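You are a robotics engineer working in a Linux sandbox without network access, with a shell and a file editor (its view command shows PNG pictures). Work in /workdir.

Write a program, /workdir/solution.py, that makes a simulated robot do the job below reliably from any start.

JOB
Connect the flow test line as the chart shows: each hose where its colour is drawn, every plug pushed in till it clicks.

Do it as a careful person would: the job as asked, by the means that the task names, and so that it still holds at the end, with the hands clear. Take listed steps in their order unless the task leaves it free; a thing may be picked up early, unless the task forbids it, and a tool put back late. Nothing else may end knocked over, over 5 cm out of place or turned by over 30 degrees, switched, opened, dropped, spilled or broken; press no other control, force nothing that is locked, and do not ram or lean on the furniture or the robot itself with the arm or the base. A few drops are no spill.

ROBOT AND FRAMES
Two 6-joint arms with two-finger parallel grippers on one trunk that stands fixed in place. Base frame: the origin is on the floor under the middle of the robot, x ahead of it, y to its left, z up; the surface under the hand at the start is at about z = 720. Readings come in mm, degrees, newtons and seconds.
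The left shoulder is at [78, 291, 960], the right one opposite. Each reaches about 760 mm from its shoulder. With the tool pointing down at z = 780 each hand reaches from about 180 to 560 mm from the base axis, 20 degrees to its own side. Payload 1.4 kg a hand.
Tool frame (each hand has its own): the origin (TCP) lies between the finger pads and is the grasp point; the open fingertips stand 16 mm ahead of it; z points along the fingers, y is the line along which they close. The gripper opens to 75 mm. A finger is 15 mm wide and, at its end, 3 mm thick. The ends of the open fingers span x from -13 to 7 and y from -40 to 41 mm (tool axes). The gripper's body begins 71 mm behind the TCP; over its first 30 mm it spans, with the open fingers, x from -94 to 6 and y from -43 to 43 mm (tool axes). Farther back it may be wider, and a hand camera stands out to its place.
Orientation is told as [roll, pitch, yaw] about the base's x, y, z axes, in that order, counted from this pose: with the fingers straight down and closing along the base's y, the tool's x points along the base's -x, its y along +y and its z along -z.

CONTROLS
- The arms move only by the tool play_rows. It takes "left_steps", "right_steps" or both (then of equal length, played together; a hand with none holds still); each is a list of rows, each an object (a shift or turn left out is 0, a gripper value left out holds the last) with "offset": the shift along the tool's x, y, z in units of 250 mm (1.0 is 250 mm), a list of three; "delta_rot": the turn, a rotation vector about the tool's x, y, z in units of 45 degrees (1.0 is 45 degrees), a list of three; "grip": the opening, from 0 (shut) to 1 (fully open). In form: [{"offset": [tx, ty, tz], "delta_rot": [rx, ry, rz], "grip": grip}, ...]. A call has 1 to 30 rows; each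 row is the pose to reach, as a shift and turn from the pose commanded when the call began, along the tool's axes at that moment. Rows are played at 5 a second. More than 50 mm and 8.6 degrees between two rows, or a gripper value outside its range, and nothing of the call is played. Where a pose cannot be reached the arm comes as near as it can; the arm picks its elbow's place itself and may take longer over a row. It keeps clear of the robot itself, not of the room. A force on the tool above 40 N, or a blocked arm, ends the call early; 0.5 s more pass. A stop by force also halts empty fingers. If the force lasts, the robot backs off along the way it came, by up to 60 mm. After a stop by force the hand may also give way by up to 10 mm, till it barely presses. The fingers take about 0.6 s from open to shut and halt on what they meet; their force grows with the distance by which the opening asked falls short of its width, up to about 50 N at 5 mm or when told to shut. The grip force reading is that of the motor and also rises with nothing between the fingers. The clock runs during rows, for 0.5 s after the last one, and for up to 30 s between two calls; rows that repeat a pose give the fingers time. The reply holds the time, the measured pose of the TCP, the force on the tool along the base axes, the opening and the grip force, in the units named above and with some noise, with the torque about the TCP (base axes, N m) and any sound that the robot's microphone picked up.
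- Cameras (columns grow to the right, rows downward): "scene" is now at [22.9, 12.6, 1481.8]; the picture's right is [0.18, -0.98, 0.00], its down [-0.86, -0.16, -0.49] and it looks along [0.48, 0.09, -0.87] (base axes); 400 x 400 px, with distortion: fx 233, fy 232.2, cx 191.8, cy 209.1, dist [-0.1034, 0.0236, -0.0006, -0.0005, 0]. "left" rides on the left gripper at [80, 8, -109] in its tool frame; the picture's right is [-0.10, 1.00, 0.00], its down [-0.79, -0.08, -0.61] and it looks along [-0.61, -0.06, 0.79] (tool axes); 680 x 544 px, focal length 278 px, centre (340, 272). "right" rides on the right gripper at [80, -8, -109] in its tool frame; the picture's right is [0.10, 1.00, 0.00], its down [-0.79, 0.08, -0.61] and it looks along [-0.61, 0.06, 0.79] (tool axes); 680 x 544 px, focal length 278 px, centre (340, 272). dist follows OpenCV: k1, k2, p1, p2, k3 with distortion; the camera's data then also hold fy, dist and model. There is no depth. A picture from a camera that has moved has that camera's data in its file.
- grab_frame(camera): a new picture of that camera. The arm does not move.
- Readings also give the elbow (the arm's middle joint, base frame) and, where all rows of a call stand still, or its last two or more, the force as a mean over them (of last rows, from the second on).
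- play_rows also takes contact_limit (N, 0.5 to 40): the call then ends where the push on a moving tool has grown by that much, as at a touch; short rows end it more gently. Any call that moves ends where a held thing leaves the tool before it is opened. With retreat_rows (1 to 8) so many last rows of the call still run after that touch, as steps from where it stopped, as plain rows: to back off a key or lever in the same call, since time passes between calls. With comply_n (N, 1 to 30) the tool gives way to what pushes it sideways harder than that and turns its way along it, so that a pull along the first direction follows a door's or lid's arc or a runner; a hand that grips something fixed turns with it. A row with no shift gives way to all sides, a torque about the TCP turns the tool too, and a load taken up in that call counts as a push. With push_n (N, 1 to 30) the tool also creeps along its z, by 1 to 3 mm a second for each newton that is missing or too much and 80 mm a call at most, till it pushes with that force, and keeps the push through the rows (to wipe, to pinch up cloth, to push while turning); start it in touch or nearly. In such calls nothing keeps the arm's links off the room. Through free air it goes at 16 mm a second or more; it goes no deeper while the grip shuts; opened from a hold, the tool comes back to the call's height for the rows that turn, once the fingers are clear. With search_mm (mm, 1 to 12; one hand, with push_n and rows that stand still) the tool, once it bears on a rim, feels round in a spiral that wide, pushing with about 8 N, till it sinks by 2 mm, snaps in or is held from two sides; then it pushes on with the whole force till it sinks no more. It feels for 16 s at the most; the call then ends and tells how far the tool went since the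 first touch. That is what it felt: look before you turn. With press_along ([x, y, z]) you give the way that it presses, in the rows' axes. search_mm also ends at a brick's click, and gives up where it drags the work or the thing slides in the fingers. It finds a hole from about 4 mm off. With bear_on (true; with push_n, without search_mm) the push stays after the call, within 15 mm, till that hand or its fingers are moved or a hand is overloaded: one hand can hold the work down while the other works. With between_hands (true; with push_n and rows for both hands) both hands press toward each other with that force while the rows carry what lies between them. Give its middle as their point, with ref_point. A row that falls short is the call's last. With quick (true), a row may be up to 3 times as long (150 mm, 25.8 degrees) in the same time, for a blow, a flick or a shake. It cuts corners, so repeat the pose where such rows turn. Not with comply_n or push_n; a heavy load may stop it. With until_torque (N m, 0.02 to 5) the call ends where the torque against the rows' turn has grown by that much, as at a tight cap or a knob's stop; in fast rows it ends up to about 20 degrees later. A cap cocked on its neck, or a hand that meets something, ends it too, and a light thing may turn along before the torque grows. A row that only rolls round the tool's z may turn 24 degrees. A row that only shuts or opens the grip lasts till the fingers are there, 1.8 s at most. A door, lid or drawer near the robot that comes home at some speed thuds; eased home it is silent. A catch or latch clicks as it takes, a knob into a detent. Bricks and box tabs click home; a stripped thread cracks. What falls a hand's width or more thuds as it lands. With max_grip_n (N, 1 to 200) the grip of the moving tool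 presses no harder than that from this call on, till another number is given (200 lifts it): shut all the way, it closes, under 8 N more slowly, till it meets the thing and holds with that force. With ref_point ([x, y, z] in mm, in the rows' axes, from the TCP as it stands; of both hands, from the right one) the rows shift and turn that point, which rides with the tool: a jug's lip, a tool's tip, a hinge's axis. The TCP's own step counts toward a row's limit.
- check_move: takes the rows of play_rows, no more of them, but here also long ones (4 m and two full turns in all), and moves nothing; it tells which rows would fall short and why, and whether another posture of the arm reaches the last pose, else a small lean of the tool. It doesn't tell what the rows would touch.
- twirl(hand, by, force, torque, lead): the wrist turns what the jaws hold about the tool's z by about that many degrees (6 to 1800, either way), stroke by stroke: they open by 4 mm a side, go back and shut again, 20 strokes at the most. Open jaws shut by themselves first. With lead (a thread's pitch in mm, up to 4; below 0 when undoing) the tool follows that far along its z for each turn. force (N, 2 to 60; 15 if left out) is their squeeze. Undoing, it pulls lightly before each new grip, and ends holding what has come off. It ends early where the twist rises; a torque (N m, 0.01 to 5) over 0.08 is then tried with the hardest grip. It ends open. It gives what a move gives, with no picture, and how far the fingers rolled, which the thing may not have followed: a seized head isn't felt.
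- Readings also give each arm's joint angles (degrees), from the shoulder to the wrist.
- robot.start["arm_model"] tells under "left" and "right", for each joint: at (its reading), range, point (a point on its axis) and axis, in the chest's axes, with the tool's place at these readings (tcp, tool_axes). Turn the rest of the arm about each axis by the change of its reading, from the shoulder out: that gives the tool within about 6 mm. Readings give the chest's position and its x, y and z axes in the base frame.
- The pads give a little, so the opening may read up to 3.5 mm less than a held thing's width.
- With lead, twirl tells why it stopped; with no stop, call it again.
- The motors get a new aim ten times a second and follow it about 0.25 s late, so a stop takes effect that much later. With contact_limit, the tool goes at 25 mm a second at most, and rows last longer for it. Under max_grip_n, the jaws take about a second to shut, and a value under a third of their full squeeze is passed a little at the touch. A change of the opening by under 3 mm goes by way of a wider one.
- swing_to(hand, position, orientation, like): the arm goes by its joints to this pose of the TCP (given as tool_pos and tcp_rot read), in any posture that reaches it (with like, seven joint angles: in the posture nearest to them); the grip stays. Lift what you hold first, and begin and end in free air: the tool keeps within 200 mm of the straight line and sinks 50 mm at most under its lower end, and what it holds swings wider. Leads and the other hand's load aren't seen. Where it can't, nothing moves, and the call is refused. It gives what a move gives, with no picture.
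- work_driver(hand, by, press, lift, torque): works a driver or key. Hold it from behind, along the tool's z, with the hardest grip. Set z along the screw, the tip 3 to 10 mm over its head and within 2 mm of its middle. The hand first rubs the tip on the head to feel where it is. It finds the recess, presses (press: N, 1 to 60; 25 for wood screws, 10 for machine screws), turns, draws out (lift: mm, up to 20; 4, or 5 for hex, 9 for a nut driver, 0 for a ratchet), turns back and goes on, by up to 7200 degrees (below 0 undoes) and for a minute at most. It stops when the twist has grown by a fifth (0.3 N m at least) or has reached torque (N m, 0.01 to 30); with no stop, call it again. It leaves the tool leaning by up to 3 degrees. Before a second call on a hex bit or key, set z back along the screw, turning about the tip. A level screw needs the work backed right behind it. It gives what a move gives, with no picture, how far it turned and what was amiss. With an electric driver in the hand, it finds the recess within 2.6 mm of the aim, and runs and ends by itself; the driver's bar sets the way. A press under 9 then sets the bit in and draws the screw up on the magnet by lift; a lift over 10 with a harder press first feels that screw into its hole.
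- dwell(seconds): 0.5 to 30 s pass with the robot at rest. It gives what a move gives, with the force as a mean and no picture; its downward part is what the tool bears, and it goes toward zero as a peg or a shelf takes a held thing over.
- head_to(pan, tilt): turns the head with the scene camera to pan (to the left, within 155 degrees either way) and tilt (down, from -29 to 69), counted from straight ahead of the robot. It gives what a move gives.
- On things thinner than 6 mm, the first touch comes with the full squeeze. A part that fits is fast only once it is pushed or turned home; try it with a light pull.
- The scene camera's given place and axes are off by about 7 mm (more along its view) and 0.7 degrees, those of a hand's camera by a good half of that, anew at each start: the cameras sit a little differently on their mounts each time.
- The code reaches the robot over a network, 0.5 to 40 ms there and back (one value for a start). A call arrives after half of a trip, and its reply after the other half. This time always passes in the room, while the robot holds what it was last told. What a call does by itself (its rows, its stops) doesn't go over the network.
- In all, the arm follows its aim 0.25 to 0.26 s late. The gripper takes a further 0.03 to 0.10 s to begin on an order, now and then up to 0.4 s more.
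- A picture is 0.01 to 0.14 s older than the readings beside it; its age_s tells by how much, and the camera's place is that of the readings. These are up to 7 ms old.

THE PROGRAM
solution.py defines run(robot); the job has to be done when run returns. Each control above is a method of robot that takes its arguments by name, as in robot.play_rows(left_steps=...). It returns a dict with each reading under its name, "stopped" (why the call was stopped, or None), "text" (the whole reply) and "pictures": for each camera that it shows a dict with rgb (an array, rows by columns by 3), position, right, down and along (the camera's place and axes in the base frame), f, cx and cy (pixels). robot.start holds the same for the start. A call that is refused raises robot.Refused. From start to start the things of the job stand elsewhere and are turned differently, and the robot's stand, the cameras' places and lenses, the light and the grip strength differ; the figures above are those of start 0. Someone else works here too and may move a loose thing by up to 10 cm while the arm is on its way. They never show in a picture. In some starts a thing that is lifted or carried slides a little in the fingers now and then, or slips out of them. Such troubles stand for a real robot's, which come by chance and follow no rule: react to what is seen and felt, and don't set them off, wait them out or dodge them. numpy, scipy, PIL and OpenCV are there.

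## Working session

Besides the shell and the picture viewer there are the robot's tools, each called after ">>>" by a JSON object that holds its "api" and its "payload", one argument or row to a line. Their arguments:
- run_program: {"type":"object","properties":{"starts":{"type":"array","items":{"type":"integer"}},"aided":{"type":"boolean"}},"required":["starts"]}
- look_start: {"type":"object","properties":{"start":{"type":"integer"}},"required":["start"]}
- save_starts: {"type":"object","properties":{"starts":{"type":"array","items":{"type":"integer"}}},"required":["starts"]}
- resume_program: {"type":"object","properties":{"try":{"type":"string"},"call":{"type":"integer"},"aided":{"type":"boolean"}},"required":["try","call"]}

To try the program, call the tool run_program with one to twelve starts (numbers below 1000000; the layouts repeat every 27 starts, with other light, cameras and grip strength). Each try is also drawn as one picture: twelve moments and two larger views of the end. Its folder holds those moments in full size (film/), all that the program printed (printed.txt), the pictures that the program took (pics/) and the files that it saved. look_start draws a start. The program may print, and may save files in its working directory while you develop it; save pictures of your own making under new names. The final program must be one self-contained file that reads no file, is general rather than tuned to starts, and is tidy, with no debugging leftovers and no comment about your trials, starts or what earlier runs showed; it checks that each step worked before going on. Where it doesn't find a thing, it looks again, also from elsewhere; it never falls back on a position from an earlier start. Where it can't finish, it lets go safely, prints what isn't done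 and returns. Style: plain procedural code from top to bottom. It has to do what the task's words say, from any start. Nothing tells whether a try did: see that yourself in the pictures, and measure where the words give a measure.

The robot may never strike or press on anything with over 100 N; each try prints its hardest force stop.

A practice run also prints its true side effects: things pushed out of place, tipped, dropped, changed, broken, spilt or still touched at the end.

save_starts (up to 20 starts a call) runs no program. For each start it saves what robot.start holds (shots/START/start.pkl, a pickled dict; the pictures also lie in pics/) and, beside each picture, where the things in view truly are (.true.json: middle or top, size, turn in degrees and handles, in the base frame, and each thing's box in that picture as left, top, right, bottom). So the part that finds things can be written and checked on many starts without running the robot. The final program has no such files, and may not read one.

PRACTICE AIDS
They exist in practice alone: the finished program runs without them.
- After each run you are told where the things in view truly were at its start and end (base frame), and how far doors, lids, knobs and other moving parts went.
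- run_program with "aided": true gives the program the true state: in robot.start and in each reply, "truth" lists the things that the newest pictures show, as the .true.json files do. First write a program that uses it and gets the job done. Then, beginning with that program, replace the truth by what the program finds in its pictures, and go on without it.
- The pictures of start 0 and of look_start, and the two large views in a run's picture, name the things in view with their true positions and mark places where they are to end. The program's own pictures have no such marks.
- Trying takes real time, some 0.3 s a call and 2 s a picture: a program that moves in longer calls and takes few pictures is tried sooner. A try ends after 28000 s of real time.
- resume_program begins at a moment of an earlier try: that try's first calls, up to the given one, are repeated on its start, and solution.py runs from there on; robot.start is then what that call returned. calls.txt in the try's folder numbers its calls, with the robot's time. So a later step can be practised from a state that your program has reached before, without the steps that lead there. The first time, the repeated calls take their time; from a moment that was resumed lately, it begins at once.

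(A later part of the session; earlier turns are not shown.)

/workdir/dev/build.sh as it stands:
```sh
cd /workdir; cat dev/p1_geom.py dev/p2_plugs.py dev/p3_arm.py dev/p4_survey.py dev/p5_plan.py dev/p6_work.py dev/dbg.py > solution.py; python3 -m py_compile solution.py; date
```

```bash
cd /workdir/dev; cat p4_survey.py p5_plan.py
```

```text
# ---------------------------------------------------------------- getting to know the bench

def travel(cell, arm, pose, gap=None):
    """Take an empty hand up clear of the hoses, and on to a pose in free air."""
    for _ in range(2):
        here = true_pose(arm)
        if move(cell, arm, [raised(here, 70), pose] if here[2, 3] < 60 else [pose], 220, gap):
            return True
    move(cell, arm, [raised(true_pose(arm), 120)], 100, gap)
    joints = solve_joints(arm, pose, arm["rest"])
    return joints is not None and follow(cell, arm, list(np.linspace(arm["joints"], joints, 25)), gap)


def park(cell, arm):
    """Take a hand up and out to its own side."""
    side = SIDE[arm["hand"]]
    return travel(cell, arm, tool_pose(np.array([300.0, 400.0 * side, 990.0]) + arm["error"][:3], 15, 10 * side))


def fit_mount(arm, views):
    """Correct the camera's place on the hand by where the open fingertips stand in its pictures."""
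    brightest = np.max([view["grey"] for view in views], axis=0)
    tips = np.array([(FINGER[0, 0], y, FINGER[0, 1]) for y in (39, -39)])
    grid = np.stack(np.meshgrid(np.arange(-16, 16, 0.25), np.arange(-14, 18, 0.25)), -1)
    pixels = project(views[0], tips, arm["mount"])
    for pixel in pixels:
        patch = sample(brightest, pixel + grid)
        parts = ndimage.label(patch <= np.mean(np.percentile(patch, (1, 70))))[0]
        finger = grid[parts == np.bincount(parts[parts > 0]).argmax()]
        tip = finger[finger[:, 1] < finger[:, 1].min() + 2]
        pixel += tip.mean(0) - (0, 1)
    mount, misses = fit_camera(views[0], tips, pixels, arm["mount"], spread=3.0, trust=(30.0, 4.0))
    if misses.max() < 1.5 and np.linalg.norm(between(arm["mount"], mount)[:3]) < 20:
        arm["mount"] = mount


def survey(cell, arm):
    """Find the instruments with this hand's camera and learn their landmarks. False if they are not found."""
    views = [make_view(cell["robot"].start["pictures"][arm["hand"]])]
    for x, y, z, lean in ((350, 30, 900, 48), (340, -80, 930, 42), (340, 130, 930, 42), (400, 0, 900, 52)):
        move(cell, arm, [tool_pose(np.array([x, y, z]) + arm["error"][:3], lean)], 200, 75)
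        views.append(look(cell, arm))
        guesses = [nudged(views[-1]["read"], np.array([-490, shift - y, -760, 0, 0, 0])) for shift in (0, 70, -70)]
        rough = next((camera for camera in (find_socket_row(views[-1], g) for g in guesses) if camera is not None), None)
        if rough is None:
            continue
        arm["error"][:3] += rough[:3, 3] - views[-1]["camera"][:3, 3]
        learn_error(arm, set_upright(views[-1], rough) @ np.linalg.inv(arm["mount"]))
        move(cell, arm, [tool_pose([-100, 0, 100], 59)])
        view = look(cell, arm)
        camera = find_socket_row(view, view["camera"])
        if camera is None:
            continue
        view["camera"] = set_upright(view, camera)
        fit_mount(arm, views + [view])
        arm["doubt"] += np.diag(np.repeat([5.0, 1.0, 0.0], [3, 3, 6]) ** 2)
        learn_error(arm, view["camera"] @ np.linalg.inv(arm["mount"]))
        arm["landmarks"] = learn_landmarks(view, finger_mask(view, arm["mount"], arm["gap"]))
        spots = np.stack(np.meshgrid(np.arange(-90, -20, 4.0), np.arange(-130, 130, 4.0), TABLE_Z), -1)[:, :, 0]
        table = np.median(sample(view["rgb"], project(view, spots)), axis=(0, 1)) + 1
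        arm["balance"] = (table.mean() / table).astype(np.float32)
        return True
    return False


def find_chart(cell):
    """Read the chart, from further places if need be; None if it cannot be read."""
    for place, lean in (([-70, 0, 270], 64), ([-100, 0, 290], 68), ([-50, 0, 250], 70)):
        for arm in cell["arms"]:
            travel(cell, arm, tool_pose(place, lean), 0)
            chart = read_chart(look(cell, arm))
            if chart:
                return chart
            park(cell, arm)
    return None


def seated_pose(socket):
    return plug_pose([-SLEEVE_HALF, SOCKET_Y[socket], 0], 0)


def look_over(cell, variant):
    """Look at the bench with both hands. Returns the loose plugs and what lies about; None if unsure."""
    x, y, z, lean = ((-170, 0, 150, 15), (-185, 35, 190, 6), (-140, -35, 135, 24))[variant % 3]
    for arm in cell["arms"]:
        travel(cell, arm, tool_pose([x, y + 120 * SIDE[arm["hand"]], z], lean))
    views = [look(cell, arm) for arm in cell["arms"]]
    if not all(view["placed"] for view in views):
        return None
    loose, things = [], [np.zeros((0, 5))]
    for number, colour in enumerate(COLOURS):
        seated = []
        for socket in [socket for socket in cell["seated"] if cell["chart"][socket] == colour]:
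            plug = seated_pose(socket)
            if plug_likeness(views, colour, plug[None, :3, 3], plug[None, :3, :3])[0, 0] > 0.2:
                seated.append(plug)
            else:
                cell["seated"].remove(socket)
        plugs = find_plugs(views, colour, seated)
        loose += [(colour, plug) for plug in plugs]
        hose = trace_hose(views, colour)
        for plug in plugs + seated:
            hose = hose[np.any(np.abs(carry(np.linalg.inv(plug), hose)) > (20, 8, 12), axis=1)]
            things.append([(*carry(plug, [x, 0, 0]), radius, number)
                           for x, radius in ((-18, 5), (-7, 7.5), (0, 7.5), (7, 7.5), (19, 3))])
        things.append(np.column_stack([hose, np.full((len(hose), 2), (3, number))]))
    return loose, np.concatenate(things)


# ---------------------------------------------------------------- choosing what to do next

PLUG_LEAN = 42  # the lean at which the fingers' front edges stand clear of the instruments
HAND_POINTS = np.array([(x, y * side, z) for side in (1, -1) for x, y, z in (
    (-3.5, 15, 15.5), (-24, 20, -7), (-44, 30, -28), (-74, 36, -48), (-94, 50, -58), (-94, 50, -100),
    (9, 50, -58), (9, 50, -100), (97, 22, -103), (97, 22, -133), (-85, 40, -190))])
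HAND_BALLS = np.array([(80, 0, -120, 24), (-44, 0, -165, 52), (-44, 0, -235, 52)])
ROBOT_BEAM = ((-200, -500, 805), (160, 500, 890))


def is_clear(arm, joints, at_socket):
    """Whether the hand stays off the instruments, the table, the next benches' things and the robot."""
    x, y, z = carry(true_pose(arm, joints), HAND_POINTS).T
    if np.any((x > -3) & (z < 112)) and not at_socket:
        return False
    if np.any((np.abs(y) > 262) & (z < TABLE_Z + 48)) or np.any(z[4:] < TABLE_Z + 6):
        return False
    balls = carry(read_pose(arm, joints)[0], HAND_BALLS[:, :3])
    off_beam = np.linalg.norm(balls - np.clip(balls, *ROBOT_BEAM), axis=1) > HAND_BALLS[:, 3]
    in_range = np.all((joints > arm["limits"][0] + 4) & (joints < arm["limits"][1] - 4)) and joints[2] > 25
    return off_beam.all() and in_range and np.all(balls[:, 1] * SIDE[arm["hand"]] > -230)


def grip_pose(lean, corner, low, flip=0):
    """The tool's pose in a plug's frame, with the fingers' lowest corner at x = corner, low under the axis."""
    tool = tool_pose([corner, 0, -low], lean, flip)
    return shifted(tool, -tool[:3, :3] @ (FINGER[0, 0], 0, FINGER[0, 1]))


def things_about(things, colour, plug):
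    """The places (plug frame) and radii of what lies near a plug, but for itself and the start of its hose."""
    x, y, z = carry(np.linalg.inv(plug), things[:, :3]).T
    own = (things[:, 4] == COLOURS.index(colour)) & (x < 20) & (np.hypot(y, z) < np.where(x < -20, -0.35 * x, 1))
    inside = (np.abs(x) < SLEEVE_HALF + 4) & (np.hypot(y, z) < SLEEVE_RADIUS)
    return np.column_stack([x, y, z, things[:, 3]])[~own & ~inside & (np.hypot(x, y) < 130)]


def finger_room(about, middle, low):
    """For fingers at x = middle: the cost of what they may pinch, their opening and their shift aside."""
    x, y, z, radius = about[(np.abs(about[:, 0] - middle) < 8 + about[:, 3] / 2) & (about[:, 2] < 13)].T
    cost, faces = 0.0, []
    for side in (1, -1):
        near = (y * side > 0) & (z + radius > -low - 3)
        faces.append(np.clip(np.min(y[near] * side - radius[near] - 5, initial=99), 9.5, 14))
        weights = np.clip((z + radius + low) / 2, 0.5, 5)
        cost += np.max(weights[near] * np.clip((15 - y[near] * side) / 4, 0, 1), initial=0) + (14 - faces[-1]) / 9
    return cost, faces[0] + faces[1], (faces[0] - faces[1]) / 2


def ways_past(about, plug):
    """The shifts from a plug to where it can be come at and lifted past overhanging hoses, with their costs."""
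    ways = []
    for dx, dy in [(0, 0)] + [(dx, dy) for dx in (20, 0, -20, -40, -60) for dy in (0, 18, -18, 36, -36) if dx or dy]:
        x, y, z = (about[:, :3] - (dx, dy, 0)).T
        over_plug = np.sum((z > 5) & (x > -18) & (x < 29) & (np.abs(y) < np.where(x < 8, 20, 12)))
        over_hose = np.sum((z > 1) & (x > -70) & (x <= -18) & (np.abs(y) < 8))
        cost = 4 * min(over_plug / 4, 1) + 0.6 * min(over_hose / 4, 1) + np.hypot(dx, dy) / 30
        ways.append((cost, plug[:3, :3] @ (dx, dy, 0) * (1, 1, 0)))
    return sorted(ways, key=lambda way: way[0])[:3]


def way_in(job):
    """The poses down to the grasp: high, hovering, just over the sleeve beside it and above it, and at it."""
    grasp = job["plug"] @ shifted(job["grip"], [0, job["aside"], 0])
    entry = shifted(grasp, job["entry"])
    hover = shifted(entry, [0, 0, 38])
    return [raised(hover, job["height"] + 25), hover, shifted(entry, [0, 0, 16]), shifted(grasp, [0, 0, 16]), grasp]


def way_out(job, tool, held):
    """The poses that take a held plug out from under other hoses, up and over to its spot."""
    slid = shifted(tool, job["entry"] + (0, 0, 4))
    end = job["spot"] @ np.linalg.inv(held)
    above = shifted(end, [0 if job["socket"] is None else -20, 0, 0])
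    return [slid, raised(slid, job["height"]), raised(above, job["height"]), end]


def can_do(job):
    poses = way_in(job)
    if not job["started"]:
        poses += way_out(job, poses[-1], np.linalg.inv(job["grip"]))
    path = joint_path(job["arm"], poses, 150)
    if path is None or not all(is_clear(job["arm"], joints, job["started"]) for joints in path):
        return False
    if job["socket"] is None:
        return True
    home = solve_joints(job["arm"], shifted(seated_pose(job["socket"]), [8, 0, 0]) @ job["grip"], path[-1])
    return home is not None and is_clear(job["arm"], home, True)


def order_cost(cell, loose, colour, plug, socket):
    """How awkward it makes the rest of the work to take this plug to this socket now."""
    ends = SOCKET_Y[[drawn == colour for drawn in cell["chart"]]]
    others = np.array([other[:2, 3] for name, other in loose if name != colour]).reshape(-1, 2)
    covered = (others[:, 0] > -185) & (others[:, 1] > ends.min() - 15) & (others[:, 1] < ends.max() + 15)
    cost = 0.5 * covered.sum() + abs(plug[1, 3] - SOCKET_Y[socket]) / 300
    for name, other in loose:
        if name == colour and other is not plug:
            drag = np.hypot(other[0, 3], other[1, 3] - SOCKET_Y[socket]) - 230
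            passes = (other[1, 3] - plug[1, 3]) * (other[1, 3] - SOCKET_Y[socket]) < 0
            cost += 1.5 + max(drag, 0) / 60 + 0.7 * passes + 0.7 * (abs(other[1, 3] - SOCKET_Y[socket]) < 25)
    return cost


def free_spots(cell, things, colour, plug):
    """Places to lay a plug down where it is easy to take up, the best first."""
    others = things[things[:, 4] != COLOURS.index(colour)]
    others = np.concatenate([others, things[(things[:, 3] > 3) & (np.linalg.norm(things[:, :3] - plug[:3, 3], axis=1) > 20)]])
    anchors = [SOCKET_Y[socket] for socket in cell["seated"] if cell["chart"][socket] == colour]
    nearest = 350 + max(arm["error"][0] for arm in cell["arms"])
    spots = []
    for yaw in (0, 25, -25, 55, -55, 80, -80):
        row = []
        for x in np.arange(-65, max(nearest, -170), -15):
            for y in np.arange(-180, 181, 15):
                spot = plug_pose([x, y, LYING_Z + 2], yaw)
                room = np.linalg.norm(carry(spot, np.outer([-20, -5, 15], [1, 0, 0]))[:, None, :2] - others[:, :2], axis=2)
                way = np.linalg.norm(spot[:2, 3] - plug[:2, 3])
                cost = max(32 - room.min(initial=99), 0) / 6 + way / 100 + max(25 - way, 0) / 20
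                cost += abs(yaw - np.clip(heading(plug)[0], -10, 10)) / 40 + sum(max(abs(y - a) - 150, 0) / 20 for a in anchors)
                row.append((cost, spot))
        spots += sorted(row, key=lambda spot: spot[0])[:9:2]
    return [spot for _, spot in sorted(spots, key=lambda spot: spot[0])]


def choose_job(cell, loose, things):
    """The best thing to do now: a plug into its socket, or else to a better place. None if nothing is possible."""
    grips = [(PLUG_LEAN, -6, 5, 0, True)]
    grips += [(lean, corner + flip / 18, 2.5, flip, False)
              for lean in (15, 30, 42, 0, -12) for corner in (-5, 2, -12, -23) for flip in (0, 180)]
    height = np.clip(np.max(things[np.abs(things[:, 1]) < 230, 2], initial=0) + 32, 35, 100)
    jobs = []
    for colour, plug in loose:
        about = things_about(things, colour, plug)
        ways = ways_past(about, plug)
        sockets = [socket for socket, drawn in enumerate(cell["chart"]) if drawn == colour and socket not in cell["seated"]]
        for lean, corner, low, flip, direct in grips:
            crowding, gap, aside = finger_room(about, corner if direct else corner + 5 - flip / 18, low)
            failures = sum(1 + (kind == (lean, corner, flip)) for place, was_direct, kind in cell["tried"]
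                           if was_direct == direct and np.linalg.norm(place - plug[:3, 3]) < 20)
            cost = crowding + 1.2 * failures + abs(heading(plug)[0]) / 120
            cost += 0 if direct else 6 + abs(lean - 15) / 40 + abs(corner + 5 - flip / 18) / 15
            for socket in sockets if direct else [None]:
                started = direct and np.linalg.norm(plug[:3, 3] - seated_pose(socket)[:3, 3]) < 10
                goal = SOCKET_Y[socket] if direct else plug[1, 3]
                order = order_cost(cell, loose, colour, plug, socket) - 4 * started if direct else 0
                for arm in cell["arms"]:
                    across = -SIDE[arm["hand"]] * ((plug[1, 3] + 2 * goal) / 3 - arm["error"][1]) / 600
                    for way_cost, entry in ways:
                        jobs.append({"cost": cost + order + across + way_cost, "arm": arm, "colour": colour,
                                     "plug": plug, "grip": grip_pose(lean, corner, low, flip), "gap": gap,
                                     "aside": aside, "entry": entry, "height": height, "socket": socket,
                                     "started": started, "kind": (lean, corner, flip)})
    spots = {}
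    for job in sorted(jobs, key=lambda job: job["cost"]):
        path = joint_path(job["arm"], way_in(job), 250)
        if path is None or not all(is_clear(job["arm"], joints, job["started"]) for joints in path):
            continue
        if job["socket"] is not None:
            choices = [shifted(seated_pose(job["socket"]), [-26, 0, 0])]
        else:
            if id(job["plug"]) not in spots:
                spots[id(job["plug"])] = free_spots(cell, things, job["colour"], job["plug"])
            choices = spots[id(job["plug"])]
        for spot in choices:
            if can_do({**job, "spot": spot}):
                return {**job, "spot": spot}
    return None
```

```bash
cd /workdir/dev; cat p6_work.py dbg.py lib.py
```

```text
# ---------------------------------------------------------------- the work

def pick_up(cell, job):
    """Come down on the job's plug and grip it. Returns its pose in the tool's frame; None if that failed."""
    arm, colour = job["arm"], job["colour"]
    if not move(cell, arm, way_in(job)[:2], gap=job["gap"]):
        return None
    view = look(cell, arm)
    doubt = np.array([2, 3, 0.7, 2, 5]) * (1 if view["placed"] else 2)
    plug, shares = fit_plug([view], colour, job["plug"], doubt)
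    if shares[0] > 0.4:
        job["plug"] = plug
    sleeve = carry(job["plug"], [[(x, y, 0) for x in (-8, 0, 8) for y in (-4, 0, 4)]])
    note("hover", view["placed"], shares, between(plug, job["plug"]), np.mean(sample(view["evidence"][colour], project(view, sleeve + (0, 0, 4)))))
    if np.mean(sample(view["evidence"][colour], project(view, sleeve + (0, 0, 4)))) < 0.15:
        return None
    poses = way_in(job)
    for stage in (poses[2:4], poses[4:]):
        if not creep(cell, arm, stage, 45):
            return None
        if np.linalg.norm(between(true_pose(arm), stage[-1])[:3]) > 2:
            creep(cell, arm, stage[-1:])
        note("down", between(true_pose(arm), stage[-1]))
    set_gap(cell, arm, 0)
    note("gap", arm["gap"])
    if not (12 < arm["gap"] < 15.5 if job["socket"] is not None else arm["gap"] > 3):
        return None
    held = np.linalg.inv(true_pose(arm)) @ job["plug"]
    lean = np.degrees(np.arctan2(held[2, 0], -held[0, 0]))
    return frame(tool_pose([0, 0, 0], lean)[:3, :3].T @ turn([job["kind"][2], 0, 0]), held[:3, 3] * (1, 0, 1))


def carry_over(cell, job, held):
    """Take the held plug to the job's spot, in short legs in case a hose catches. False if it did not get there."""
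    arm = job["arm"]
    slid, lifted, above, end = way_out(job, true_pose(arm), held)
    change = between(lifted, above)
    count = int(np.linalg.norm(change[:3]) / 110) + 1
    legs = [[slid, lifted]] + [[nudged(lifted, change * (k + 1) / count)] for k in range(count)] + [[end]]
    return all(move(cell, arm, leg, 110) and arm["gap"] > 3 for leg in legs)


def see_held(cell, arm, colour, held):
    """Where the plug now sits between the fingers; None if it is not seen there."""
    view = {**look(cell, arm), "camera": arm["mount"]}
    firsts = [held @ plug_pose([0, 0, z], 0, rise) for z in (0, -4, 4) for rise in (0, -14, 14)]
    fits = [fit_plug([view], colour, held, np.array([2.5, 1, 3, 7, 1.5]), (3, 2, 1.2), first) for first in firsts]
    plug, shares = max(fits, key=lambda fit: fit[1][0] - 0.01 * np.linalg.norm(between(held, fit[0])))
    note("held", between(np.eye(4), np.linalg.inv(held) @ plug), shares)
    return plug if shares[0] > 0.3 else None


def pin_place(arm, held, socket):
    """How deep the pin is in the socket, and how far it is off to the left and above."""
    return carry(true_pose(arm) @ held, [PIN_END, 0, 0]) - (0, SOCKET_Y[socket], 0)


def push(cell, arm, socket, forces, ahead=0.0):
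    """Push along the socket's axis with these forces (N), one after the other."""
    joints = solve_joints(arm, shifted(true_pose(arm), [ahead, 0, 0]), arm["joints"])
    joints = arm["joints"] if joints is None else joints
    point = np.array([0, SOCKET_Y[socket], 0])
    return play(cell, arm, [pressing(arm, joints, point, np.array([force, 0.0, 0.0])) for force in forces])


def enter_socket(cell, arm, held, socket):
    """Line the pin up and bring it in till it meets resistance. False if it could not be lined up."""
    def advance(depth):
        return creep(cell, arm, [plug_pose([depth - PIN_END, SOCKET_Y[socket], 0], 0) @ np.linalg.inv(held)])

    for depth in (-10, -6, -4.5, -3, -2, -1):
        if not advance(depth):
            return False
        note("  line", depth, pin_place(arm, held, socket))
        if depth > -10 and np.linalg.norm(pin_place(arm, held, socket)[1:]) < 1:
            break
    for depth in (0, 3, 6, 9):
        if not advance(depth):
            return False
        note("  in", depth, pin_place(arm, held, socket))
        if pin_place(arm, held, socket)[0] < depth - 2.5:
            break
    return np.linalg.norm(pin_place(arm, held, socket)[1:]) < 4


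def push_home(cell, arm, held, socket):
    """Push ever harder till the plug clicks, then try it with a light pull. True if it is fast."""
    cell["clicked"] = False
    push(cell, arm, socket, [1, 2, 3, 4, 5, 6], 2)
    for force in (13, 23, 27, 31):
        note("  push", force, pin_place(arm, held, socket))
        if np.linalg.norm(pin_place(arm, held, socket)[1:]) > 4.5:
            push(cell, arm, socket, [0])
            return False
        push(cell, arm, socket, [*np.arange(force, 6, -2.5)[::-1], force, *np.arange(force, 6, -4), 4], 1)
        if cell["clicked"]:
            break
    depth = pin_place(arm, held, socket)[0]
    push(cell, arm, socket, [0, -2, -4] if cell["clicked"] else [0, -3, -6, -8, -8, -4])
    fast = pin_place(arm, held, socket)[0] > depth - 7
    note("  pull", cell["clicked"], depth, pin_place(arm, held, socket))
    push(cell, arm, socket, [0])
    return fast and (cell["clicked"] or depth > 10.5)


def let_go(cell, arm, held=None):
    """Open the fingers and draw back; a plug that is still held in the air is first laid on the table."""
    if held is not None and arm["gap"] > 3:
        plug = true_pose(arm) @ held
        back = shifted(true_pose(arm), [min(-70 - plug[0, 3], 0), 0, 0])
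        move(cell, arm, [back], 50) and move(cell, arm, [shifted(back, [0, 0, LYING_Z + 5 - plug[2, 3]])], 80)
    set_gap(cell, arm, max(arm["gap"], 25))
    move(cell, arm, [shifted(true_pose(arm), [-6, 0, 30])], 80)


def do_job(cell, job):
    """Carry out a job and let go. True if it worked."""
    arm, socket = job["arm"], job["socket"]
    held = pick_up(cell, job)
    if held is None or not (job["started"] or carry_over(cell, job, held)):
        let_go(cell, arm, held)
        return False
    if socket is None:
        let_go(cell, arm)
        return True
    fast = job["started"] and push_home(cell, arm, held, socket)
    for attempt in range(0 if job["started"] else 3):
        seen = see_held(cell, arm, job["colour"], held)
        if seen is None:
            break
        fast = enter_socket(cell, arm, seen, socket) and push_home(cell, arm, seen, socket)
        if fast or arm["gap"] < 3:
            break
        move(cell, arm, [shifted(true_pose(arm), [-12, 0, 0]), job["spot"] @ np.linalg.inv(seen)], 40)
        if pin_place(arm, seen, socket)[0] > -2:
            break
    if fast:
        cell["seated"].add(socket)
    let_go(cell, arm, None if fast or job["started"] or pin_place(arm, held, socket)[0] > -2 else held)
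    return fast


def connect_line(cell):
    """Plug by plug, till the pictures show all eight seated or nothing more can be done."""
    vain = 0
    for _ in range(45):
        seen = look_over(cell, vain)
        if seen is not None and len(cell["seated"]) == len(SOCKET_Y):
            return
        job = None if seen is None else choose_job(cell, *seen)
        if job is None:
            vain += 1
            if vain > 5:
                return
            continue
        vain = 0
        for arm in cell["arms"]:
            if arm is not job["arm"]:
                park(cell, arm)
        cell["tried"].append((job["plug"][:3, 3], job["socket"] is not None, job["kind"]))
        do_job(cell, job)
        cell["arms"].sort(key=lambda arm: arm is not job["arm"])


def run(robot):
    arms = [new_arm(robot.start, hand) for hand in HANDS]
    cell = {"robot": robot, "arms": arms, "chart": None, "seated": set(), "tried": [], "clicked": False}
    for arm in arms:
        reset_aim(cell, arm)
    park(cell, arms[0])
    found = survey(cell, arms[1])
    park(cell, arms[1])
    if found and survey(cell, arms[0]):
        cell["chart"] = find_chart(cell)
    if cell["chart"]:
        for arm in arms:
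            set_gap(cell, arm, 25)
        connect_line(cell)
    for arm in arms:
        park(cell, arm)
    if not cell["chart"]:
        print("Not done: the instruments or their chart were not found, so no hose is connected.")
    for socket, colour in enumerate(cell["chart"] or ()):
        if socket not in cell["seated"]:
            print(f"Not done: the {colour} plug is not seated in socket {socket + 1} from the left.")


import pickle, traceback
LOG=[]; NOTES=open('notes.txt','w'); SPY=[None]
def note(*a):
    with np.printoptions(precision=1,suppress=True,linewidth=200):
        print('%5.0f'%SPY[0].clock,*[(np.round(x,2).tolist() if isinstance(x,(float,list)) else x) for x in a],file=NOTES,flush=True)
class Spy:
    def __init__(s,r): s.r=r; s.start=r.start; s.Refused=r.Refused; s.truth=None; s.last=None; s.clock=0; s.n=0
    def __getattr__(s,n):
        def f(**k):
            s.n+=1
            try: r=getattr(s.r,n)(**k)
            except s.Refused as e: note('!! refused',n,str(e)); raise
            if n=='grab_frame': s.truth=r.get('truth')
            else: s.last=r; s.clock=r.get('clock',s.clock)
            x=[l for l in r['text'].split('\n') if not l.startswith(('clock','left_','right_','chest','head pan','left joints','right joints','stops so'))]
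            if x and n!='grab_frame': note('!!',n,'; '.join(x))
            return r
        return f
_look,_follow,_do_job,_choose,_run,_see=look,follow,do_job,choose_job,run,see_held
def look(cell,arm):
    pre=true_pose(arm); v=_look(cell,arm); tag=traceback.extract_stack()[-2].name
    note('pic',len(LOG),tag,arm['hand'],v.get('dbg'),between(pre,true_pose(arm))[:3])
    LOG.append((tag,{k:(cv2.imencode('.png',v[k].astype(np.uint8))[1] if k=='rgb' else v[k]) for k in ('rgb','camera','f','centre','placed')},arm['mount'],arm['gap'],arm['balance'],cell['robot'].truth)); return v
MOVES=[]; STATES=[]; HELD=[]
def follow(cell,arm,path,gap=None):
    q0=arm['joints']; w0=arm['way']; ok=_follow(cell,arm,path,gap); st=traceback.extract_stack()
    MOVES.append((st[-2].name,st[-3].name,arm['hand'],q0,np.array(path),w0,arm['way'],arm['trim'],arm['joints'],arm['motors']))
    if not ok: note('!! follow failed',st[-3].name,path[-1]-arm['joints'])
    return ok
def choose_job(cell,loose,things):
    STATES.append(pickle.dumps((len(LOG),{k:v for k,v in cell.items() if k!='robot'},loose,things)))
    job=_choose(cell,loose,things)
    note('SCENE',len(STATES)-1,'call',SPY[0].n,'seated',tuple(sorted(cell['seated'])),' '.join('%s(%d,%d,%d;%d,%d)'%(c[0],*p[:3,3],*heading(p)) for c,p in loose))
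    return job
def see_held(cell,arm,colour,held):
    r=_see(cell,arm,colour,held); HELD.append((len(LOG)-1,colour,held,r))
    if r is not None and cell['robot'].truth:
        Q=true_pose(arm)@r; g=[t for t in sum([l[5] for l in LOG],[]) if t['name']=='guard sleeve'][0]['centre']; o=np.array([g[0]-31,g[1]-302.5,760])
        t=min([t for t in cell['robot'].truth if 'hose plug' in t['name']],key=lambda t:np.linalg.norm(t['centre']-o-Q[:3,3]),default=None)
        if t: note('   vs truth',Q[:3,3]-(t['centre']-o),heading(Q)[1]-(t['tilt']-90))
    return r
def do_job(cell,job):
    d='%s %s->%s %s cost %.1f gap %d entry %d,%d h %d'%(job['arm']['hand'],job['colour'],job['socket'] if job['socket'] is not None else '(%d,%d;%d)'%(*job['spot'][:2,3],heading(job['spot'])[0]),job['kind'],job['cost'],job['gap'],*job['entry'][:2],job['height'])
    note('JOB',d,job['plug'][:3,3]); ok=_do_job(cell,job); note('RESULT',ok); RES.append('%s%s%s'%(job['colour'][0],'m' if job['socket'] is None else job['socket'],'' if ok else '!')); return ok
RES=[]
def run(robot):
    SPY[0]=Spy(robot)
    try: _run(SPY[0])
    finally: pickle.dump((LOG,MOVES,STATES,HELD),open('log.pkl','wb')); print(' '.join(RES))
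import pickle,sys,time,glob,os
for p in ('p1_geom','p2_plugs','p3_arm','p4_survey','p5_plan','p6_work'):
    if os.path.exists('/workdir/dev/%s.py'%p): exec(compile(open('/workdir/dev/%s.py'%p).read(),p,'exec'))
np.set_printoptions(precision=1,suppress=True,linewidth=170)
RGB={'red':(255,0,0),'yellow':(200,160,0),'green':(0,150,0),'blue':(0,80,255)}
def mk(l):
    v=dict(l[1]); v['rgb']=img(l).astype(np.float32); v['grey']=v['rgb'].mean(2); v['hidden']=finger_mask(v,l[2],l[3]); add_colours(v,l[4]); add_evidence(v); return v
def topview(H,P):
    im=np.full((330,600,3),255,np.uint8); px=lambda p:(int(300-p[1]),int(10-p[0]))
    for c in H:
        for p in H[c]:
            k=np.clip((p[2]+37)/60,0,1); cv2.circle(im,px(p),1+int(k*4),tuple(int(a*(1-k*.8)) for a in RGB[c]),-1)
    for c in P:
        for T in P[c]: cv2.polylines(im,[np.array([px(p) for p in carry(T,[(-13,-7,0),(13,-7,0),(23,0,0),(13,7,0),(-13,7,0)])])],True,(255,0,255),1)
    return im
def grid(ims,cols,out='pics/m.png',s=1):
    h=max(i.shape[0] for i in ims); w=max(i.shape[1] for i in ims); W=np.zeros((h*((len(ims)-1)//cols+1),w*cols,3),np.uint8)
    for k,i in enumerate(ims): W[h*(k//cols):h*(k//cols)+i.shape[0],w*(k%cols):w*(k%cols)+i.shape[1]]=i
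    cv2.imwrite('/workdir/'+out,cv2.resize(W[...,::-1],None,fx=s,fy=s,interpolation=cv2.INTER_AREA if s<1 else cv2.INTER_CUBIC))

def img(l): return l[1]['rgb'] if l[1]['rgb'].ndim==3 else cv2.imdecode(l[1]['rgb'],1)
def note(*a): print(*a)
```

```bash
bash /workdir/dev/build.sh; cat /workdir/dev/t15.py; ls /workdir/runs
```

```text
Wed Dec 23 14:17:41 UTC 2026
exec(open('/workdir/dev/lib.py').read())
for d in ['010_start1','010_start7','010_start23','010_start19','009_start0']:
    L=pickle.load(open('runs/%s/log.pkl'%d,'rb')); st=pickle.load(open('shots/%s/start.pkl'%d[9:],'rb'))
    O=[l for l in L if l[0]=='over']
    for k,(a,b) in enumerate(zip(O[::2],O[1::2])):
        if np.linalg.norm(a[1]['camera'][:3,3]-b[1]['camera'][:3,3])<50 or k==7: continue
        V=[mk(a),mk(b)]; g=[t for t in a[5]+b[5] if t['name']=='guard sleeve'][0]['centre']; o=np.array([g[0]-31,g[1]-302.5,760])
        arms=[new_arm(st,h) for h in HANDS]
        for arm in arms: arm['error'][:3]=-o
        def travel(cell,arm,pose,gap=None): arm['joints']=solve_joints(arm,pose,arm['rest'])
        def look(cell,arm): return dict(V[HANDS.index(arm['hand'])],placed=True)
        cell=dict(arms=arms,chart=('red','yellow','blue','red','yellow','blue','green','green'),seated={3} if k else set(),tried=[])
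        loose,things=look_over(cell,0); print(d,k,cell['seated'])
        for sub in [loose]+[[l] for l in loose]:
            t=time.time(); job=choose_job(cell,sub,things); c,p=sub[0]
            if job is None: print('   none',c,p[:3,3],np.array(heading(p)),round(time.time()-t,1)); continue
            if len(sub)>1 or job['cost']>2: print('   %s %s->%s %s cost %.1f gap %d entry %d,%d h %d'%(job['arm']['hand'],job['colour'],job['socket'] if job['socket'] is not None else '(%d,%d;%d)'%(*job['spot'][:2,3],heading(job['spot'])[0]),job['kind'],job['cost'],job['gap'],*job['entry'][:2],job['height']),job['plug'][:3,3],np.array(heading(job['plug'])),round(time.time()-t,1))
arm=arms[0]
for y in range(-200,301,100): print(y,solve_joints(arm,tool_pose(np.array([500,y,765])-o,42),arm['joints']))
002_start1
004_start0
005_start0
006_start0
006_start4
007_start0
008_start0
009_start0
010_start1
010_start19
010_start23
010_start7
```

>>> {"api": "run_program", "payload": {
  "starts": [4],
  "aided": true
}}

```text
start 4: the program ran to its end; ended at 393 s after 311 calls; force stops 0; side effects: none; picture: runs/011_start4/film.png
truly, at the start (base frame, mm): red hose middle [289.0, 46.0, 724.0]; red hose plug middle [381.0, 94.0, 727.0], turned -78.0 degrees; red hose plug middle [393.0, 39.0, 727.0], turned -78.0 degrees; yellow hose middle [243.0, -137.0, 724.0]; yellow hose plug middle [345.0, -114.0, 727.0], turned -93.0 degrees; yellow hose plug middle [342.0, -170.0, 727.0], turned -92.0 degrees; blue hose middle [317.0, 180.0, 724.0]; blue hose plug middle [421.0, 196.0, 727.0], turned -97.0 degrees; blue hose plug middle [414.0, 140.0, 727.0], turned -97.0 degrees; green hose middle [272.0, -41.0, 724.0]; green hose plug middle [373.0, -12.0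, 727.0], turned -90.0 degrees; green hose plug middle [373.0, -68.0, 727.0], turned -90.0 degrees; valve knob middle [295.0, 315.0, 730.0], turned -90.0 degrees; rotameter head middle [385.0, 340.0, 737.0], turned -90.0 degrees; guard sleeve middle [495.0, 330.0, 785.0], turned -90.0 degrees; poppet middle [475.0, -335.0, 731.0], turned -90.0 degrees
truly, at the end (base frame, mm): red hose middle [358.0, 127.0, 744.0]; red hose plug middle [452.0, 205.0, 759.0], turned -90.0 degrees; red hose plug middle [452.0, 49.0, 760.0], turned -91.0 degrees; yellow hose middle [372.0, 75.0, 748.0]; yellow hose plug middle [452.0, 5.0, 760.0], turned -91.0 degrees; yellow hose plug middle [452.0, 143.0, 760.0], turned -88.0 degrees; blue hose middle [373.0, 26.0, 742.0]; blue hose plug middle [452.0, -46.0, 760.0], turned -91.0 degrees; blue hose plug middle [451.0, 99.0, 759.0], turned -86.0 degrees; green hose middle [360.0, -125.0, 747.0]; green hose plug middle [452.0, -155.0, 760.0], turned -92.0 degrees; green hose plug middle [452.0, -90.0, 760.0], turned -89.0 degrees; seal hood middle [295.0, 470.0, 730.0], turned -90.0 degrees; rotameter head middle [385.0, 340.0, 737.0], turned -90.0 degrees; valve knob middle [295.0, 315.0, 730.0], turned -90.0 degrees; float rest middle [300.0, 545.0, 732.0], turned -90.0 degrees
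g6 g7 b2 b5 r0 r3 y4 ym y1
```

View /workdir/runs/011_start4/film.png

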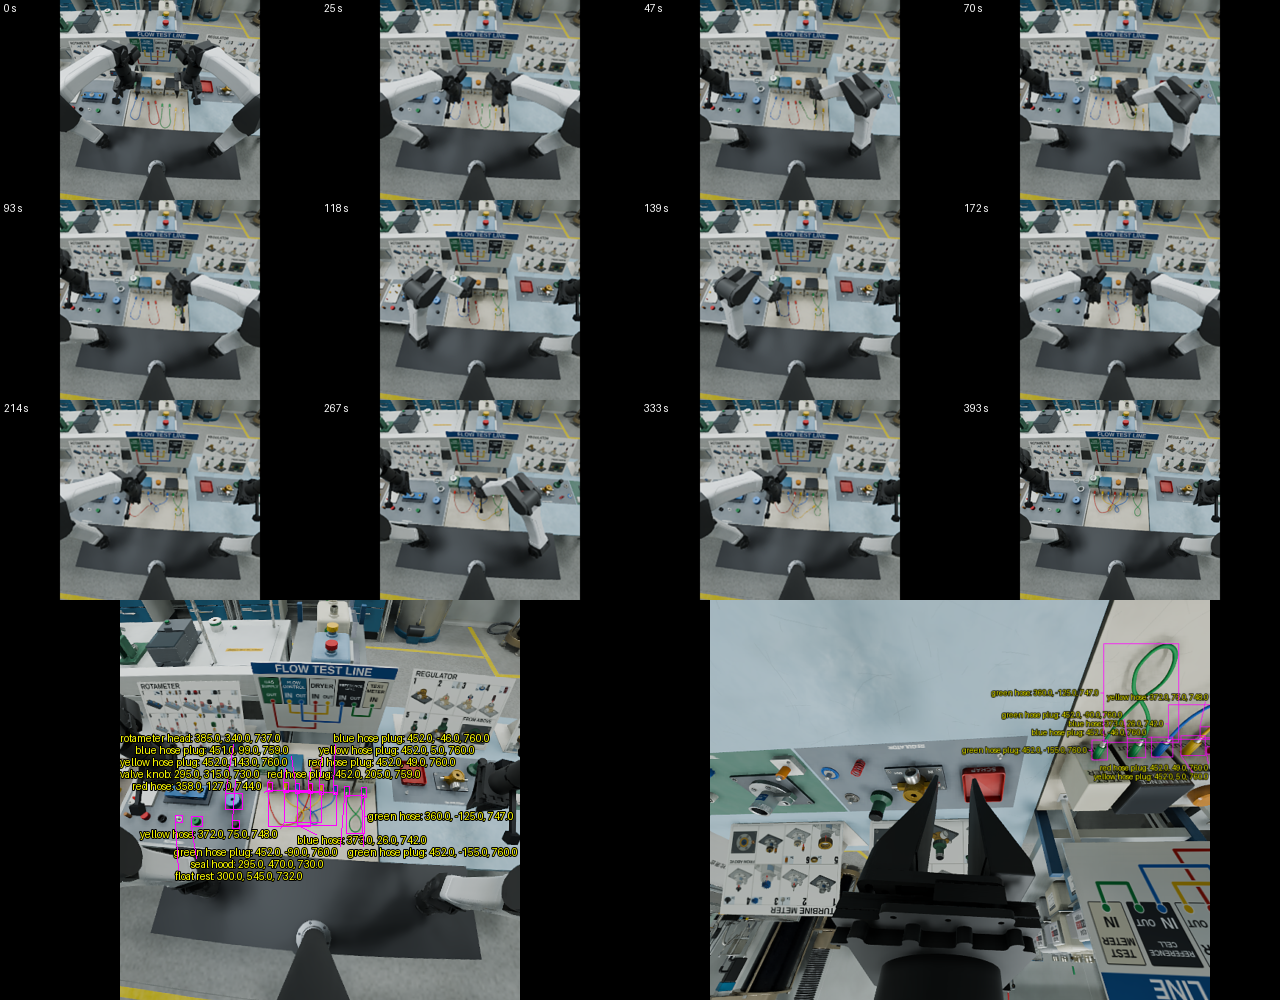

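```bash
cd /workdir; cat runs/011_start4/notes.txt | cut -c1-190
```

```text
    6 pic 0 survey right None [0. 0. 0.]
    7 pic 1 survey right None [0. 0. 0.]
   14 pic 2 survey left None [0. 0. 0.]
   15 pic 3 survey left None [0. 0. 0.]
   18 pic 4 find_chart left None [0. 0. 0.]
   25 pic 5 look_over left (46, 46, 0.09) [ 1.5 -1.  -1.4]
   25 pic 6 look_over right (49, 49, 0.07) [-0.2  2.9  1.7]
   25 SCENE 0 call 20 seated () r(-72,12,-32;11,0) r(-83,67,-32;12,0) y(-120,-140,-32;-2,0) y(-122,-196,-32;-3,-1) g(-92,-38,-32;0,0) g(-91,-94,-32;0,0) b(-51,112,-31;-6,-1) b(-44,168,-31;-5
   28 JOB right green->6 (42, -6, 0) cost 2.4 gap 28 entry 0,0 h 35 [-91.9 -94.9 -32.2]
   30 pic 7 pick_up right (46, 46, 0.06) [ 1.7 -0.6  0.5]
   30 hover True [0.96] [0. 0. 0. 0. 0. 0.] 1.0
   33 down [ 0.9  0.4  1.6 -0.1 -0.   0.1]
   34 down [-0.2 -0.2 -1.3  0.1  0.2 -0.1]
   35 gap 13.3
   38 pic 8 see_held right (37, 37, 0.1) [ 0.4 -0.7  1.2]
   38 held [-0.4  0.2 -0.4  0.  -2.4  0.9] [0.9]
   38    vs truth [-1.6  0.6  0.3] 1.03
   40   line -10 [-11.   -2.7  -1.8]
   40   line -6 [-6.7 -1.1 -1.6]
   41   line -4.5 [-5.2 -0.3 -1.7]
   42   line -3 [-3.4 -0.2 -0.7]
   43   in 0 [-1.   0.4 -0.6]
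   43   in 3 [-0.  -0.4  0.2]
   45   push 13 [ 2.9 -0.6  1.4]
   47   push 23 [ 3.4 -0.4  0.9]
   50 !! play_rows heard: snap
   52   pull True 9.12 [7.3 0.4 0.4]
   55 RESULT True
   58 pic 9 look_over right (46, 46, 0.08) [-0.8  1.  -1.1]
   58 pic 10 look_over left (42, 42, 0.08) [-0.4 -0.  -0. ]
   58 SCENE 1 call 48 seated (6,) r(-72,12,-31;11,0) r(-83,67,-32;12,0) y(-122,-196,-32;-3,0) y(-120,-140,-32;-3,-1) g(-65,-17,-32;30,-1) b(-50,113,-32;-6,0) b(-44,168,-31;-5,-1)
   62 JOB right green->7 (42, -6, 0) cost 1.6 gap 28 entry 0,0 h 35 [-65.4 -18.  -32.3]
   64 pic 11 pick_up right (23, 23, 0.07) [-0.2 -1.6 -0.2]
   64 hover True [1.0] [0. 0. 0. 0. 0. 0.] 1.0
   66 down [ 1.   2.2  2.7  0.2 -0.3 -0.2]
   67 down [-0.5  0.2  0.   0.  -0.1 -0.1]
   68 gap 13.4
   74 pic 12 see_held right (23, 23, 0.1) [2.5 1.1 1.6]
   74 held [ 0.2 -0.1  0.2  0.  -1.7 -0. ] [0.9]
   74    vs truth [-1.8  0.3  0.7] 1.39
   75   line -10 [-10.7   0.3  -0. ]
   76   line -6 [-6.5 -0.6 -1.5]
   77   line -4.5 [-5.3 -0.8 -1.1]
   78   line -3 [-3.2 -0.4 -0.6]
   78   in 0 [-0.3  0.1  0.5]
   79   in 3 [ 0.8 -0.2  0.5]
   80   in 6 [2.6 0.  0.5]
   82   push 13 [ 4.1 -0.3  1.7]
   84   push 23 [5.  0.1 1.5]
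   87 !! play_rows heard: snap
   88   pull True 9.24 [7.4 1.  0.4]
   91 RESULT True
   95 pic 13 look_over right (42, 42, 0.07) [-1.9  0.5 -1.9]
   95 pic 14 look_over left (39, 39, 0.09) [ 0.3 -0.   0.1]
   95 SCENE 2 call 78 seated (6, 7) r(-84,67,-31;12,0) r(-72,12,-32;11,0) y(-122,-196,-32;-3,0) y(-120,-140,-32;-2,-1) b(-50,113,-32;-5,-1) b(-44,168,-31;-5,-2)
   99 JOB left blue->2 (42, -6, 0) cost 2.5 gap 28 entry 0,0 h 35 [-50.7 113.2 -32.1]
  101 pic 15 pick_up left (40, 40, 0.07) [1.2 0.1 1.3]
  101 hover True [0.89] [0. 0. 0. 0. 0. 0.] 1.0
  103 down [-0.   0.7 -0.5  0.1  0.2  0.4]
  104 down [ 1.4 -0.4  1.3 -0.2 -0.2 -0. ]
  105 gap 13.3
  109 pic 16 see_held left (38, 38, 0.09) [-0.4  0.6 -0.5]
  109 held [ 0.2 -0.2 -0.3 -0.  -2.1 -0.3] [0.75]
  109    vs truth [-2.5  0.8  0.7] 0.83
  110   line -10 [-11.5   0.6  -3.8]
  111   line -6 [-6.8  1.3 -2.1]
  112   line -4.5 [-6.1  1.  -1.1]
  112   line -3 [-1.3 -1.8  2.1]
  113   line -2 [-1.1 -0.7  1.6]
  114   line -1 [-2.6  0.9 -1.5]
  114   in 0 [ 0.7 -0.3  0.7]
  115   in 3 [0.8 0.1 0.7]
  116   in 6 [ 2.  -0.1  0.3]
  118   push 13 [ 3.6 -0.1  1.6]
  120   push 23 [ 4.5 -0.4  1.3]
  123 !! play_rows heard: snap
  124   pull True 9.77 [ 7.7 -0.7  0.4]
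  127 RESULT True
  131 pic 17 look_over left (41, 41, 0.08) [-0.1 -1.  -0.3]
  131 pic 18 look_over right (40, 40, 0.07) [-0.7  0.2  0.2]
  131 SCENE 3 call 109 seated (2, 6, 7) r(-72,12,-31;12,0) r(-83,67,-32;14,-5) y(-122,-196,-32;-3,-1) y(-120,-140,-32;-3,-1) b(-42,166,-31;20,-1)
  135 JOB left blue->5 (42, -6, 0) cost 1.9 gap 28 entry 0,0 h 35 [-42.4 166.2 -31.9]
  137 pic 19 pick_up left (21, 21, 0.12) [ 0.3 -0.   1. ]
  137 hover True [0.94] [0. 0. 0. 0. 0. 0.] 1.0
  139 down [-0.2 -0.1 -0.2 -0.1 -0.3 -0.1]
  141 down [ 0.6  0.2 -0.1 -0.2 -0.2  0.2]
  142 gap 13.4
  150 pic 20 see_held left (31, 31, 0.07) [-0.8  2.1 -3.4]
  150 held [ 0.2  0.1 -0.3 -0.  -1.3  0.3] [0.9]
  150    vs truth [-3.1  1.2  0.3] 0.05
  151   line -10 [-11.5   3.7  -2.2]
  152   line -6 [-6.5  2.3 -1.6]
  153   line -4.5 [-2.3 -1.6  0.6]
  153   line -3 [-2.4 -0.6  1. ]
  154   line -2 [-4.   2.  -2.2]
  155   line -1 [-2.3  0.7 -1.1]
  156   in 0 [-0.3  0.5  0.4]
  156   in 3 [0.3 0.4 0.3]
  158   push 13 [3.1 0.9 1.4]
  160   push 23 [4.5 0.8 1. ]
  163 !! play_rows heard: snap
  164   pull True 9.26 [ 7.2 -0.   0.6]
  167 RESULT True
  172 pic 21 look_over left (39, 39, 0.07) [-0.4 -1.   1.5]
  172 pic 22 look_over right (41, 41, 0.07) [ 0.4 -0.1 -0. ]
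  172 SCENE 4 call 142 seated (2, 5, 6, 7) r(-83,67,-32;11,0) r(-72,12,-32;11,-1) y(-122,-196,-32;-3,-1) y(-120,-140,-32;-2,0)
  175 JOB left red->0 (42, -6, 0) cost 2.3 gap 28 entry -3,17 h 35 [-83.9  67.2 -32.2]
  177 pic 23 pick_up left (29, 27, 0.08) [ 1.4 -0.8  0.5]
  177 hover True [0.98] [0. 0. 0. 0. 0. 0.] 1.0
  180 down [-0.2  1.3 -0.9  0.  -0.1  0.2]
  181 down [ 0.1  0.  -0.6 -0.2  0.3  0.1]
  182 gap 13.2
  186 pic 24 see_held left (22, 22, 0.07) [-0.4  0.3  0.9]
  186 held [ 0.7 -0.3  1.  -0.   0.8 -0.1] [0.7]
  186    vs truth [1.1 0.4 0.6] -1.89
  187   line -10 [-11.8   0.7  -2.5]
  188   line -6 [-8.9  1.4 -3.3]
  189   line -4.5 [-2.2 -1.1  0.4]
  190   line -3 [-3.8 -0.2 -1.3]
  191   line -2 [-3.4  0.  -1.2]
  192   line -1 [-1.1 -0.5 -0.1]
  192   in 0 [-0.1 -0.4  0.3]
  193   in 3 [ 1.9  0.3 -0.6]
  194   in 6 [ 3.6 -0.2 -0.3]
  195   in 9 [ 5.3 -0.1 -0.6]
  196   push 13 [ 7.7 -0.1  0.8]
  198   push 23 [ 8.  -0.2  0.6]
  202 !! play_rows heard: snap
  203   pull True 12.44 [10.5 -1.1 -0.4]
  206 RESULT True
  210 pic 25 look_over left (34, 34, 0.07) [-0.7 -0.3 -1.5]
  210 pic 26 look_over right (39, 39, 0.06) [-0.2 -0.1  0.2]
  210 SCENE 5 call 174 seated (0, 2, 5, 6, 7) r(-80,45,-32;-43,1) y(-122,-196,-32;-2,0) y(-120,-140,-32;-2,-1)
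  214 JOB left red->3 (42, -6, 0) cost 1.7 gap 28 entry -28,27 h 35 [-80.9  45.7 -32.5]
  216 pic 27 pick_up left (20, 20, 0.09) [1.7 0.8 0.6]
  216 hover True [0.85] [0. 0. 0. 0. 0. 0.] 1.0
  220 down [ 1.6  0.2  1.2 -0.3 -0.5 -0.1]
  221 down [-2.2  0.3 -1.2  0.1  0.5 -0. ]
  222 gap 13.4
  227 pic 28 see_held left (35, 34, 0.06) [-1.5  0.4 -1. ]
  227 held [ 0.4 -0.2  0.8 -0.  -0.7 -0.2] [0.8]
  227    vs truth [0.2 0.8 0.3] 1.18
  228   line -10 [-10.5   2.1  -3.5]
  229   line -6 [-7.7  2.3 -3.5]
  230   line -4.5 [-3.6  0.1  0.1]
  231   in 0 [-1.1  2.   0.4]
  232   in 3 [2.1 0.  0.4]
  232   in 6 [3.  0.1 0.3]
  234   push 13 [5.9 0.3 1.4]
  236   push 23 [6.6 0.2 1. ]
  240 !! play_rows heard: snap
  241   pull True 12.15 [10.4 -0.  -0.1]
  244 RESULT True
  248 pic 29 look_over left (31, 31, 0.06) [-0.  -0.7  0.3]
  248 pic 30 look_over right (34, 34, 0.05) [-0.   0.3 -0.1]
  248 SCENE 6 call 203 seated (0, 2, 3, 5, 6, 7) y(-122,-196,-32;-3,-1) y(-120,-140,-31;-2,-1)
  251 JOB right yellow->4 (42, -6, 0) cost 3.1 gap 28 entry 1,35 h 35 [-120.4 -140.5  -31.6]
  253 pic 31 pick_up right (35, 35, 0.05) [ 1.7 -1.2 -0.3]
  253 hover True [0.87] [0. 0. 0. 0. 0. 0.] 0.2638889
  255 down [ 1.5  0.  -0.1  0.  -0.4  0.1]
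  256 down [-0.6  1.2  1.1 -0.2  0.2 -0.1]
  258 gap 13.3
  262 pic 32 see_held right (35, 35, 0.06) [-0.5 -0.4 -0.1]
  262 held [ 0.9  2.2  7.2  0.  -7.4  0.8] [0.78]
  262    vs truth [0.3 3.4 7.6] 6.04
  264   line -10 [-12.6  -2.2  -2.9]
  265   line -6 [-6.9 -0.4 -1.6]
  265   line -4.5 [-5.7 -0.5 -0.8]
  266   in 0 [ 0.3  0.  -0.3]
  267   in 3 [ 0.4 -0.4 -0.5]
  269   push 13 [4.2 0.3 2.3]
  271   push 23 [4.  0.3 2.3]
  274   push 27 [4.  0.4 2.4]
  278   push 31 [4.  0.3 2.3]
  281 !! play_rows stopped in row 13 (right hand): the arm was blocked; the commanded pose is now the measured one
  283   pull False -5.04 [-34.6 -10.9 -14.2]
  286 pic 33 see_held right (36, 36, 0.05) [-0.2  0.3 -0.6]
  286 held [-0.1  0.1 -0.9  0.  -1.7  0.2] [0.75]
  286    vs truth [-1.2  1.   0.5] 0.6
  288   line -10 [-12.   -0.3  -2.9]
  289   line -6 [-6.5 -1.8 -1.5]
  290   line -4.5 [-5.2 -0.5  0.3]
  290   in 0 [-0.2  0.3  0.4]
  291   in 3 [ 0.7 -0.2 -0.5]
  292   in 6 [ 2.4  0.  -0.2]
  294   push 13 [ 4.5 -0.1  0.8]
  296   push 23 [ 6.  -0.   0.3]
  299 !! play_rows heard: snap
  300   pull True 10.64 [ 8.7  0.5 -0.5]
  303 RESULT True
  307 pic 34 look_over right (36, 36, 0.05) [-0.8  1.   0.8]
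  307 pic 35 look_over left (30, 30, 0.05) [-0.3 -0.5 -0.1]
  307 SCENE 7 call 245 seated (0, 2, 3, 4, 5, 6, 7) y(-112,-178,-33;-60,1)
  310 JOB right yellow->(-110,-90;0) (15, 2.0, 0) cost 8.9 gap 23 entry 9,-17 h 37 [-112.6 -178.7  -33.6]
  313 pic 36 pick_up right (9, 9, 0.05) [3.  0.7 1.4]
  313 hover True [0.82] [0. 0. 0. 0. 0. 0.] 0.96766496
  316 down [ 0.6  0.2  0.7  0.  -0.1  0. ]
  317 down [-0.6  0.   0.4  0.1 -0.1 -0. ]
  318 gap 13.6
  326 RESULT True
  330 pic 37 look_over right (34, 34, 0.04) [-2.6 -0.1 -1.4]
  330 pic 38 look_over left (29, 29, 0.08) [0.2 0.  0.2]
  330 SCENE 8 call 262 seated (0, 2, 3, 4, 5, 6, 7) y(-95,-125,-32;-48,-1)
  333 JOB left yellow->1 (42, -6, 0) cost 1.8 gap 28 entry -13,14 h 35 [ -95.1 -125.9  -32.5]
  336 pic 39 pick_up left (10, 8, 0.07) [ 0.1  2.3 -2.4]
  336 hover True [0.96] [0. 0. 0. 0. 0. 0.] 1.0
  339 down [-1.1 -3.2  5.7 -0.7 -0.4 -0.2]
  340 down [-1.2 -1.  -0.1  0.1  0.  -0.1]
  342 gap 13.4
  349 pic 40 see_held left (17, 16, 0.04) [ 1.3 -1.6  2.8]
  349 held [ 0.3 -0.2  3.8 -0.  -3.8 -0.1] [0.65]
  349    vs truth [-0.1  0.8  2.6] 2.09
  350   line -10 [-7.5  2.6 -2.6]
  351   line -6 [-3.4  0.2  1. ]
  351   line -4.5 [-3.  -0.5  1.2]
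  352   line -3 [-4.   0.3 -1.7]
  353   line -2 [-1.4  1.7 -0.6]
  354   line -1 [0.5 1.1 0.7]
  354   in 0 [-1.   1.5 -1.9]
  355   in 3 [ 1.9  0.5 -2. ]
  356   in 6 [ 1.9 -0.9 -3. ]
  358   push 13 [ 3.5 -0.6 -3.4]
  360   push 23 [ 2.9 -0.6 -3.9]
  363   push 27 [ 2.9 -0.7 -4.4]
  366 !! play_rows stopped in row 12 (left hand): the arm was blocked; the commanded pose is now the measured one
  366   push 31 [-8.7  0.7 -8.3]
  369 pic 41 see_held left (18, 17, 0.05) [ 0.1 -0.1 -0.4]
  369 held [ 0.4  0.   1.8 -0.  -1.6  0.1] [0.55]
  369    vs truth [0.4 1.1 0.9] -0.36
  370   line -10 [-12.6  -1.   -0.7]
  371   line -6 [-4.9 -0.5 -0.7]
  372   in 0 [-0.6 -1.5 -1.1]
  372   in 3 [ 2.5 -0.3 -0.4]
  373   in 6 [ 3.5  0.1 -0.3]
  375   push 13 [ 5.3 -0.3  1.1]
  377   push 23 [ 7.6 -0.2  0.7]
  380 !! play_rows heard: snap
  381   pull True 11.81 [ 9.9 -0.7 -0.9]
  384 RESULT True
  388 pic 42 look_over left (26, 26, 0.06) [-1.3  0.3 -0.4]
  388 pic 43 look_over right (31, 31, 0.04) [ 0.1 -0.1 -0. ]
```

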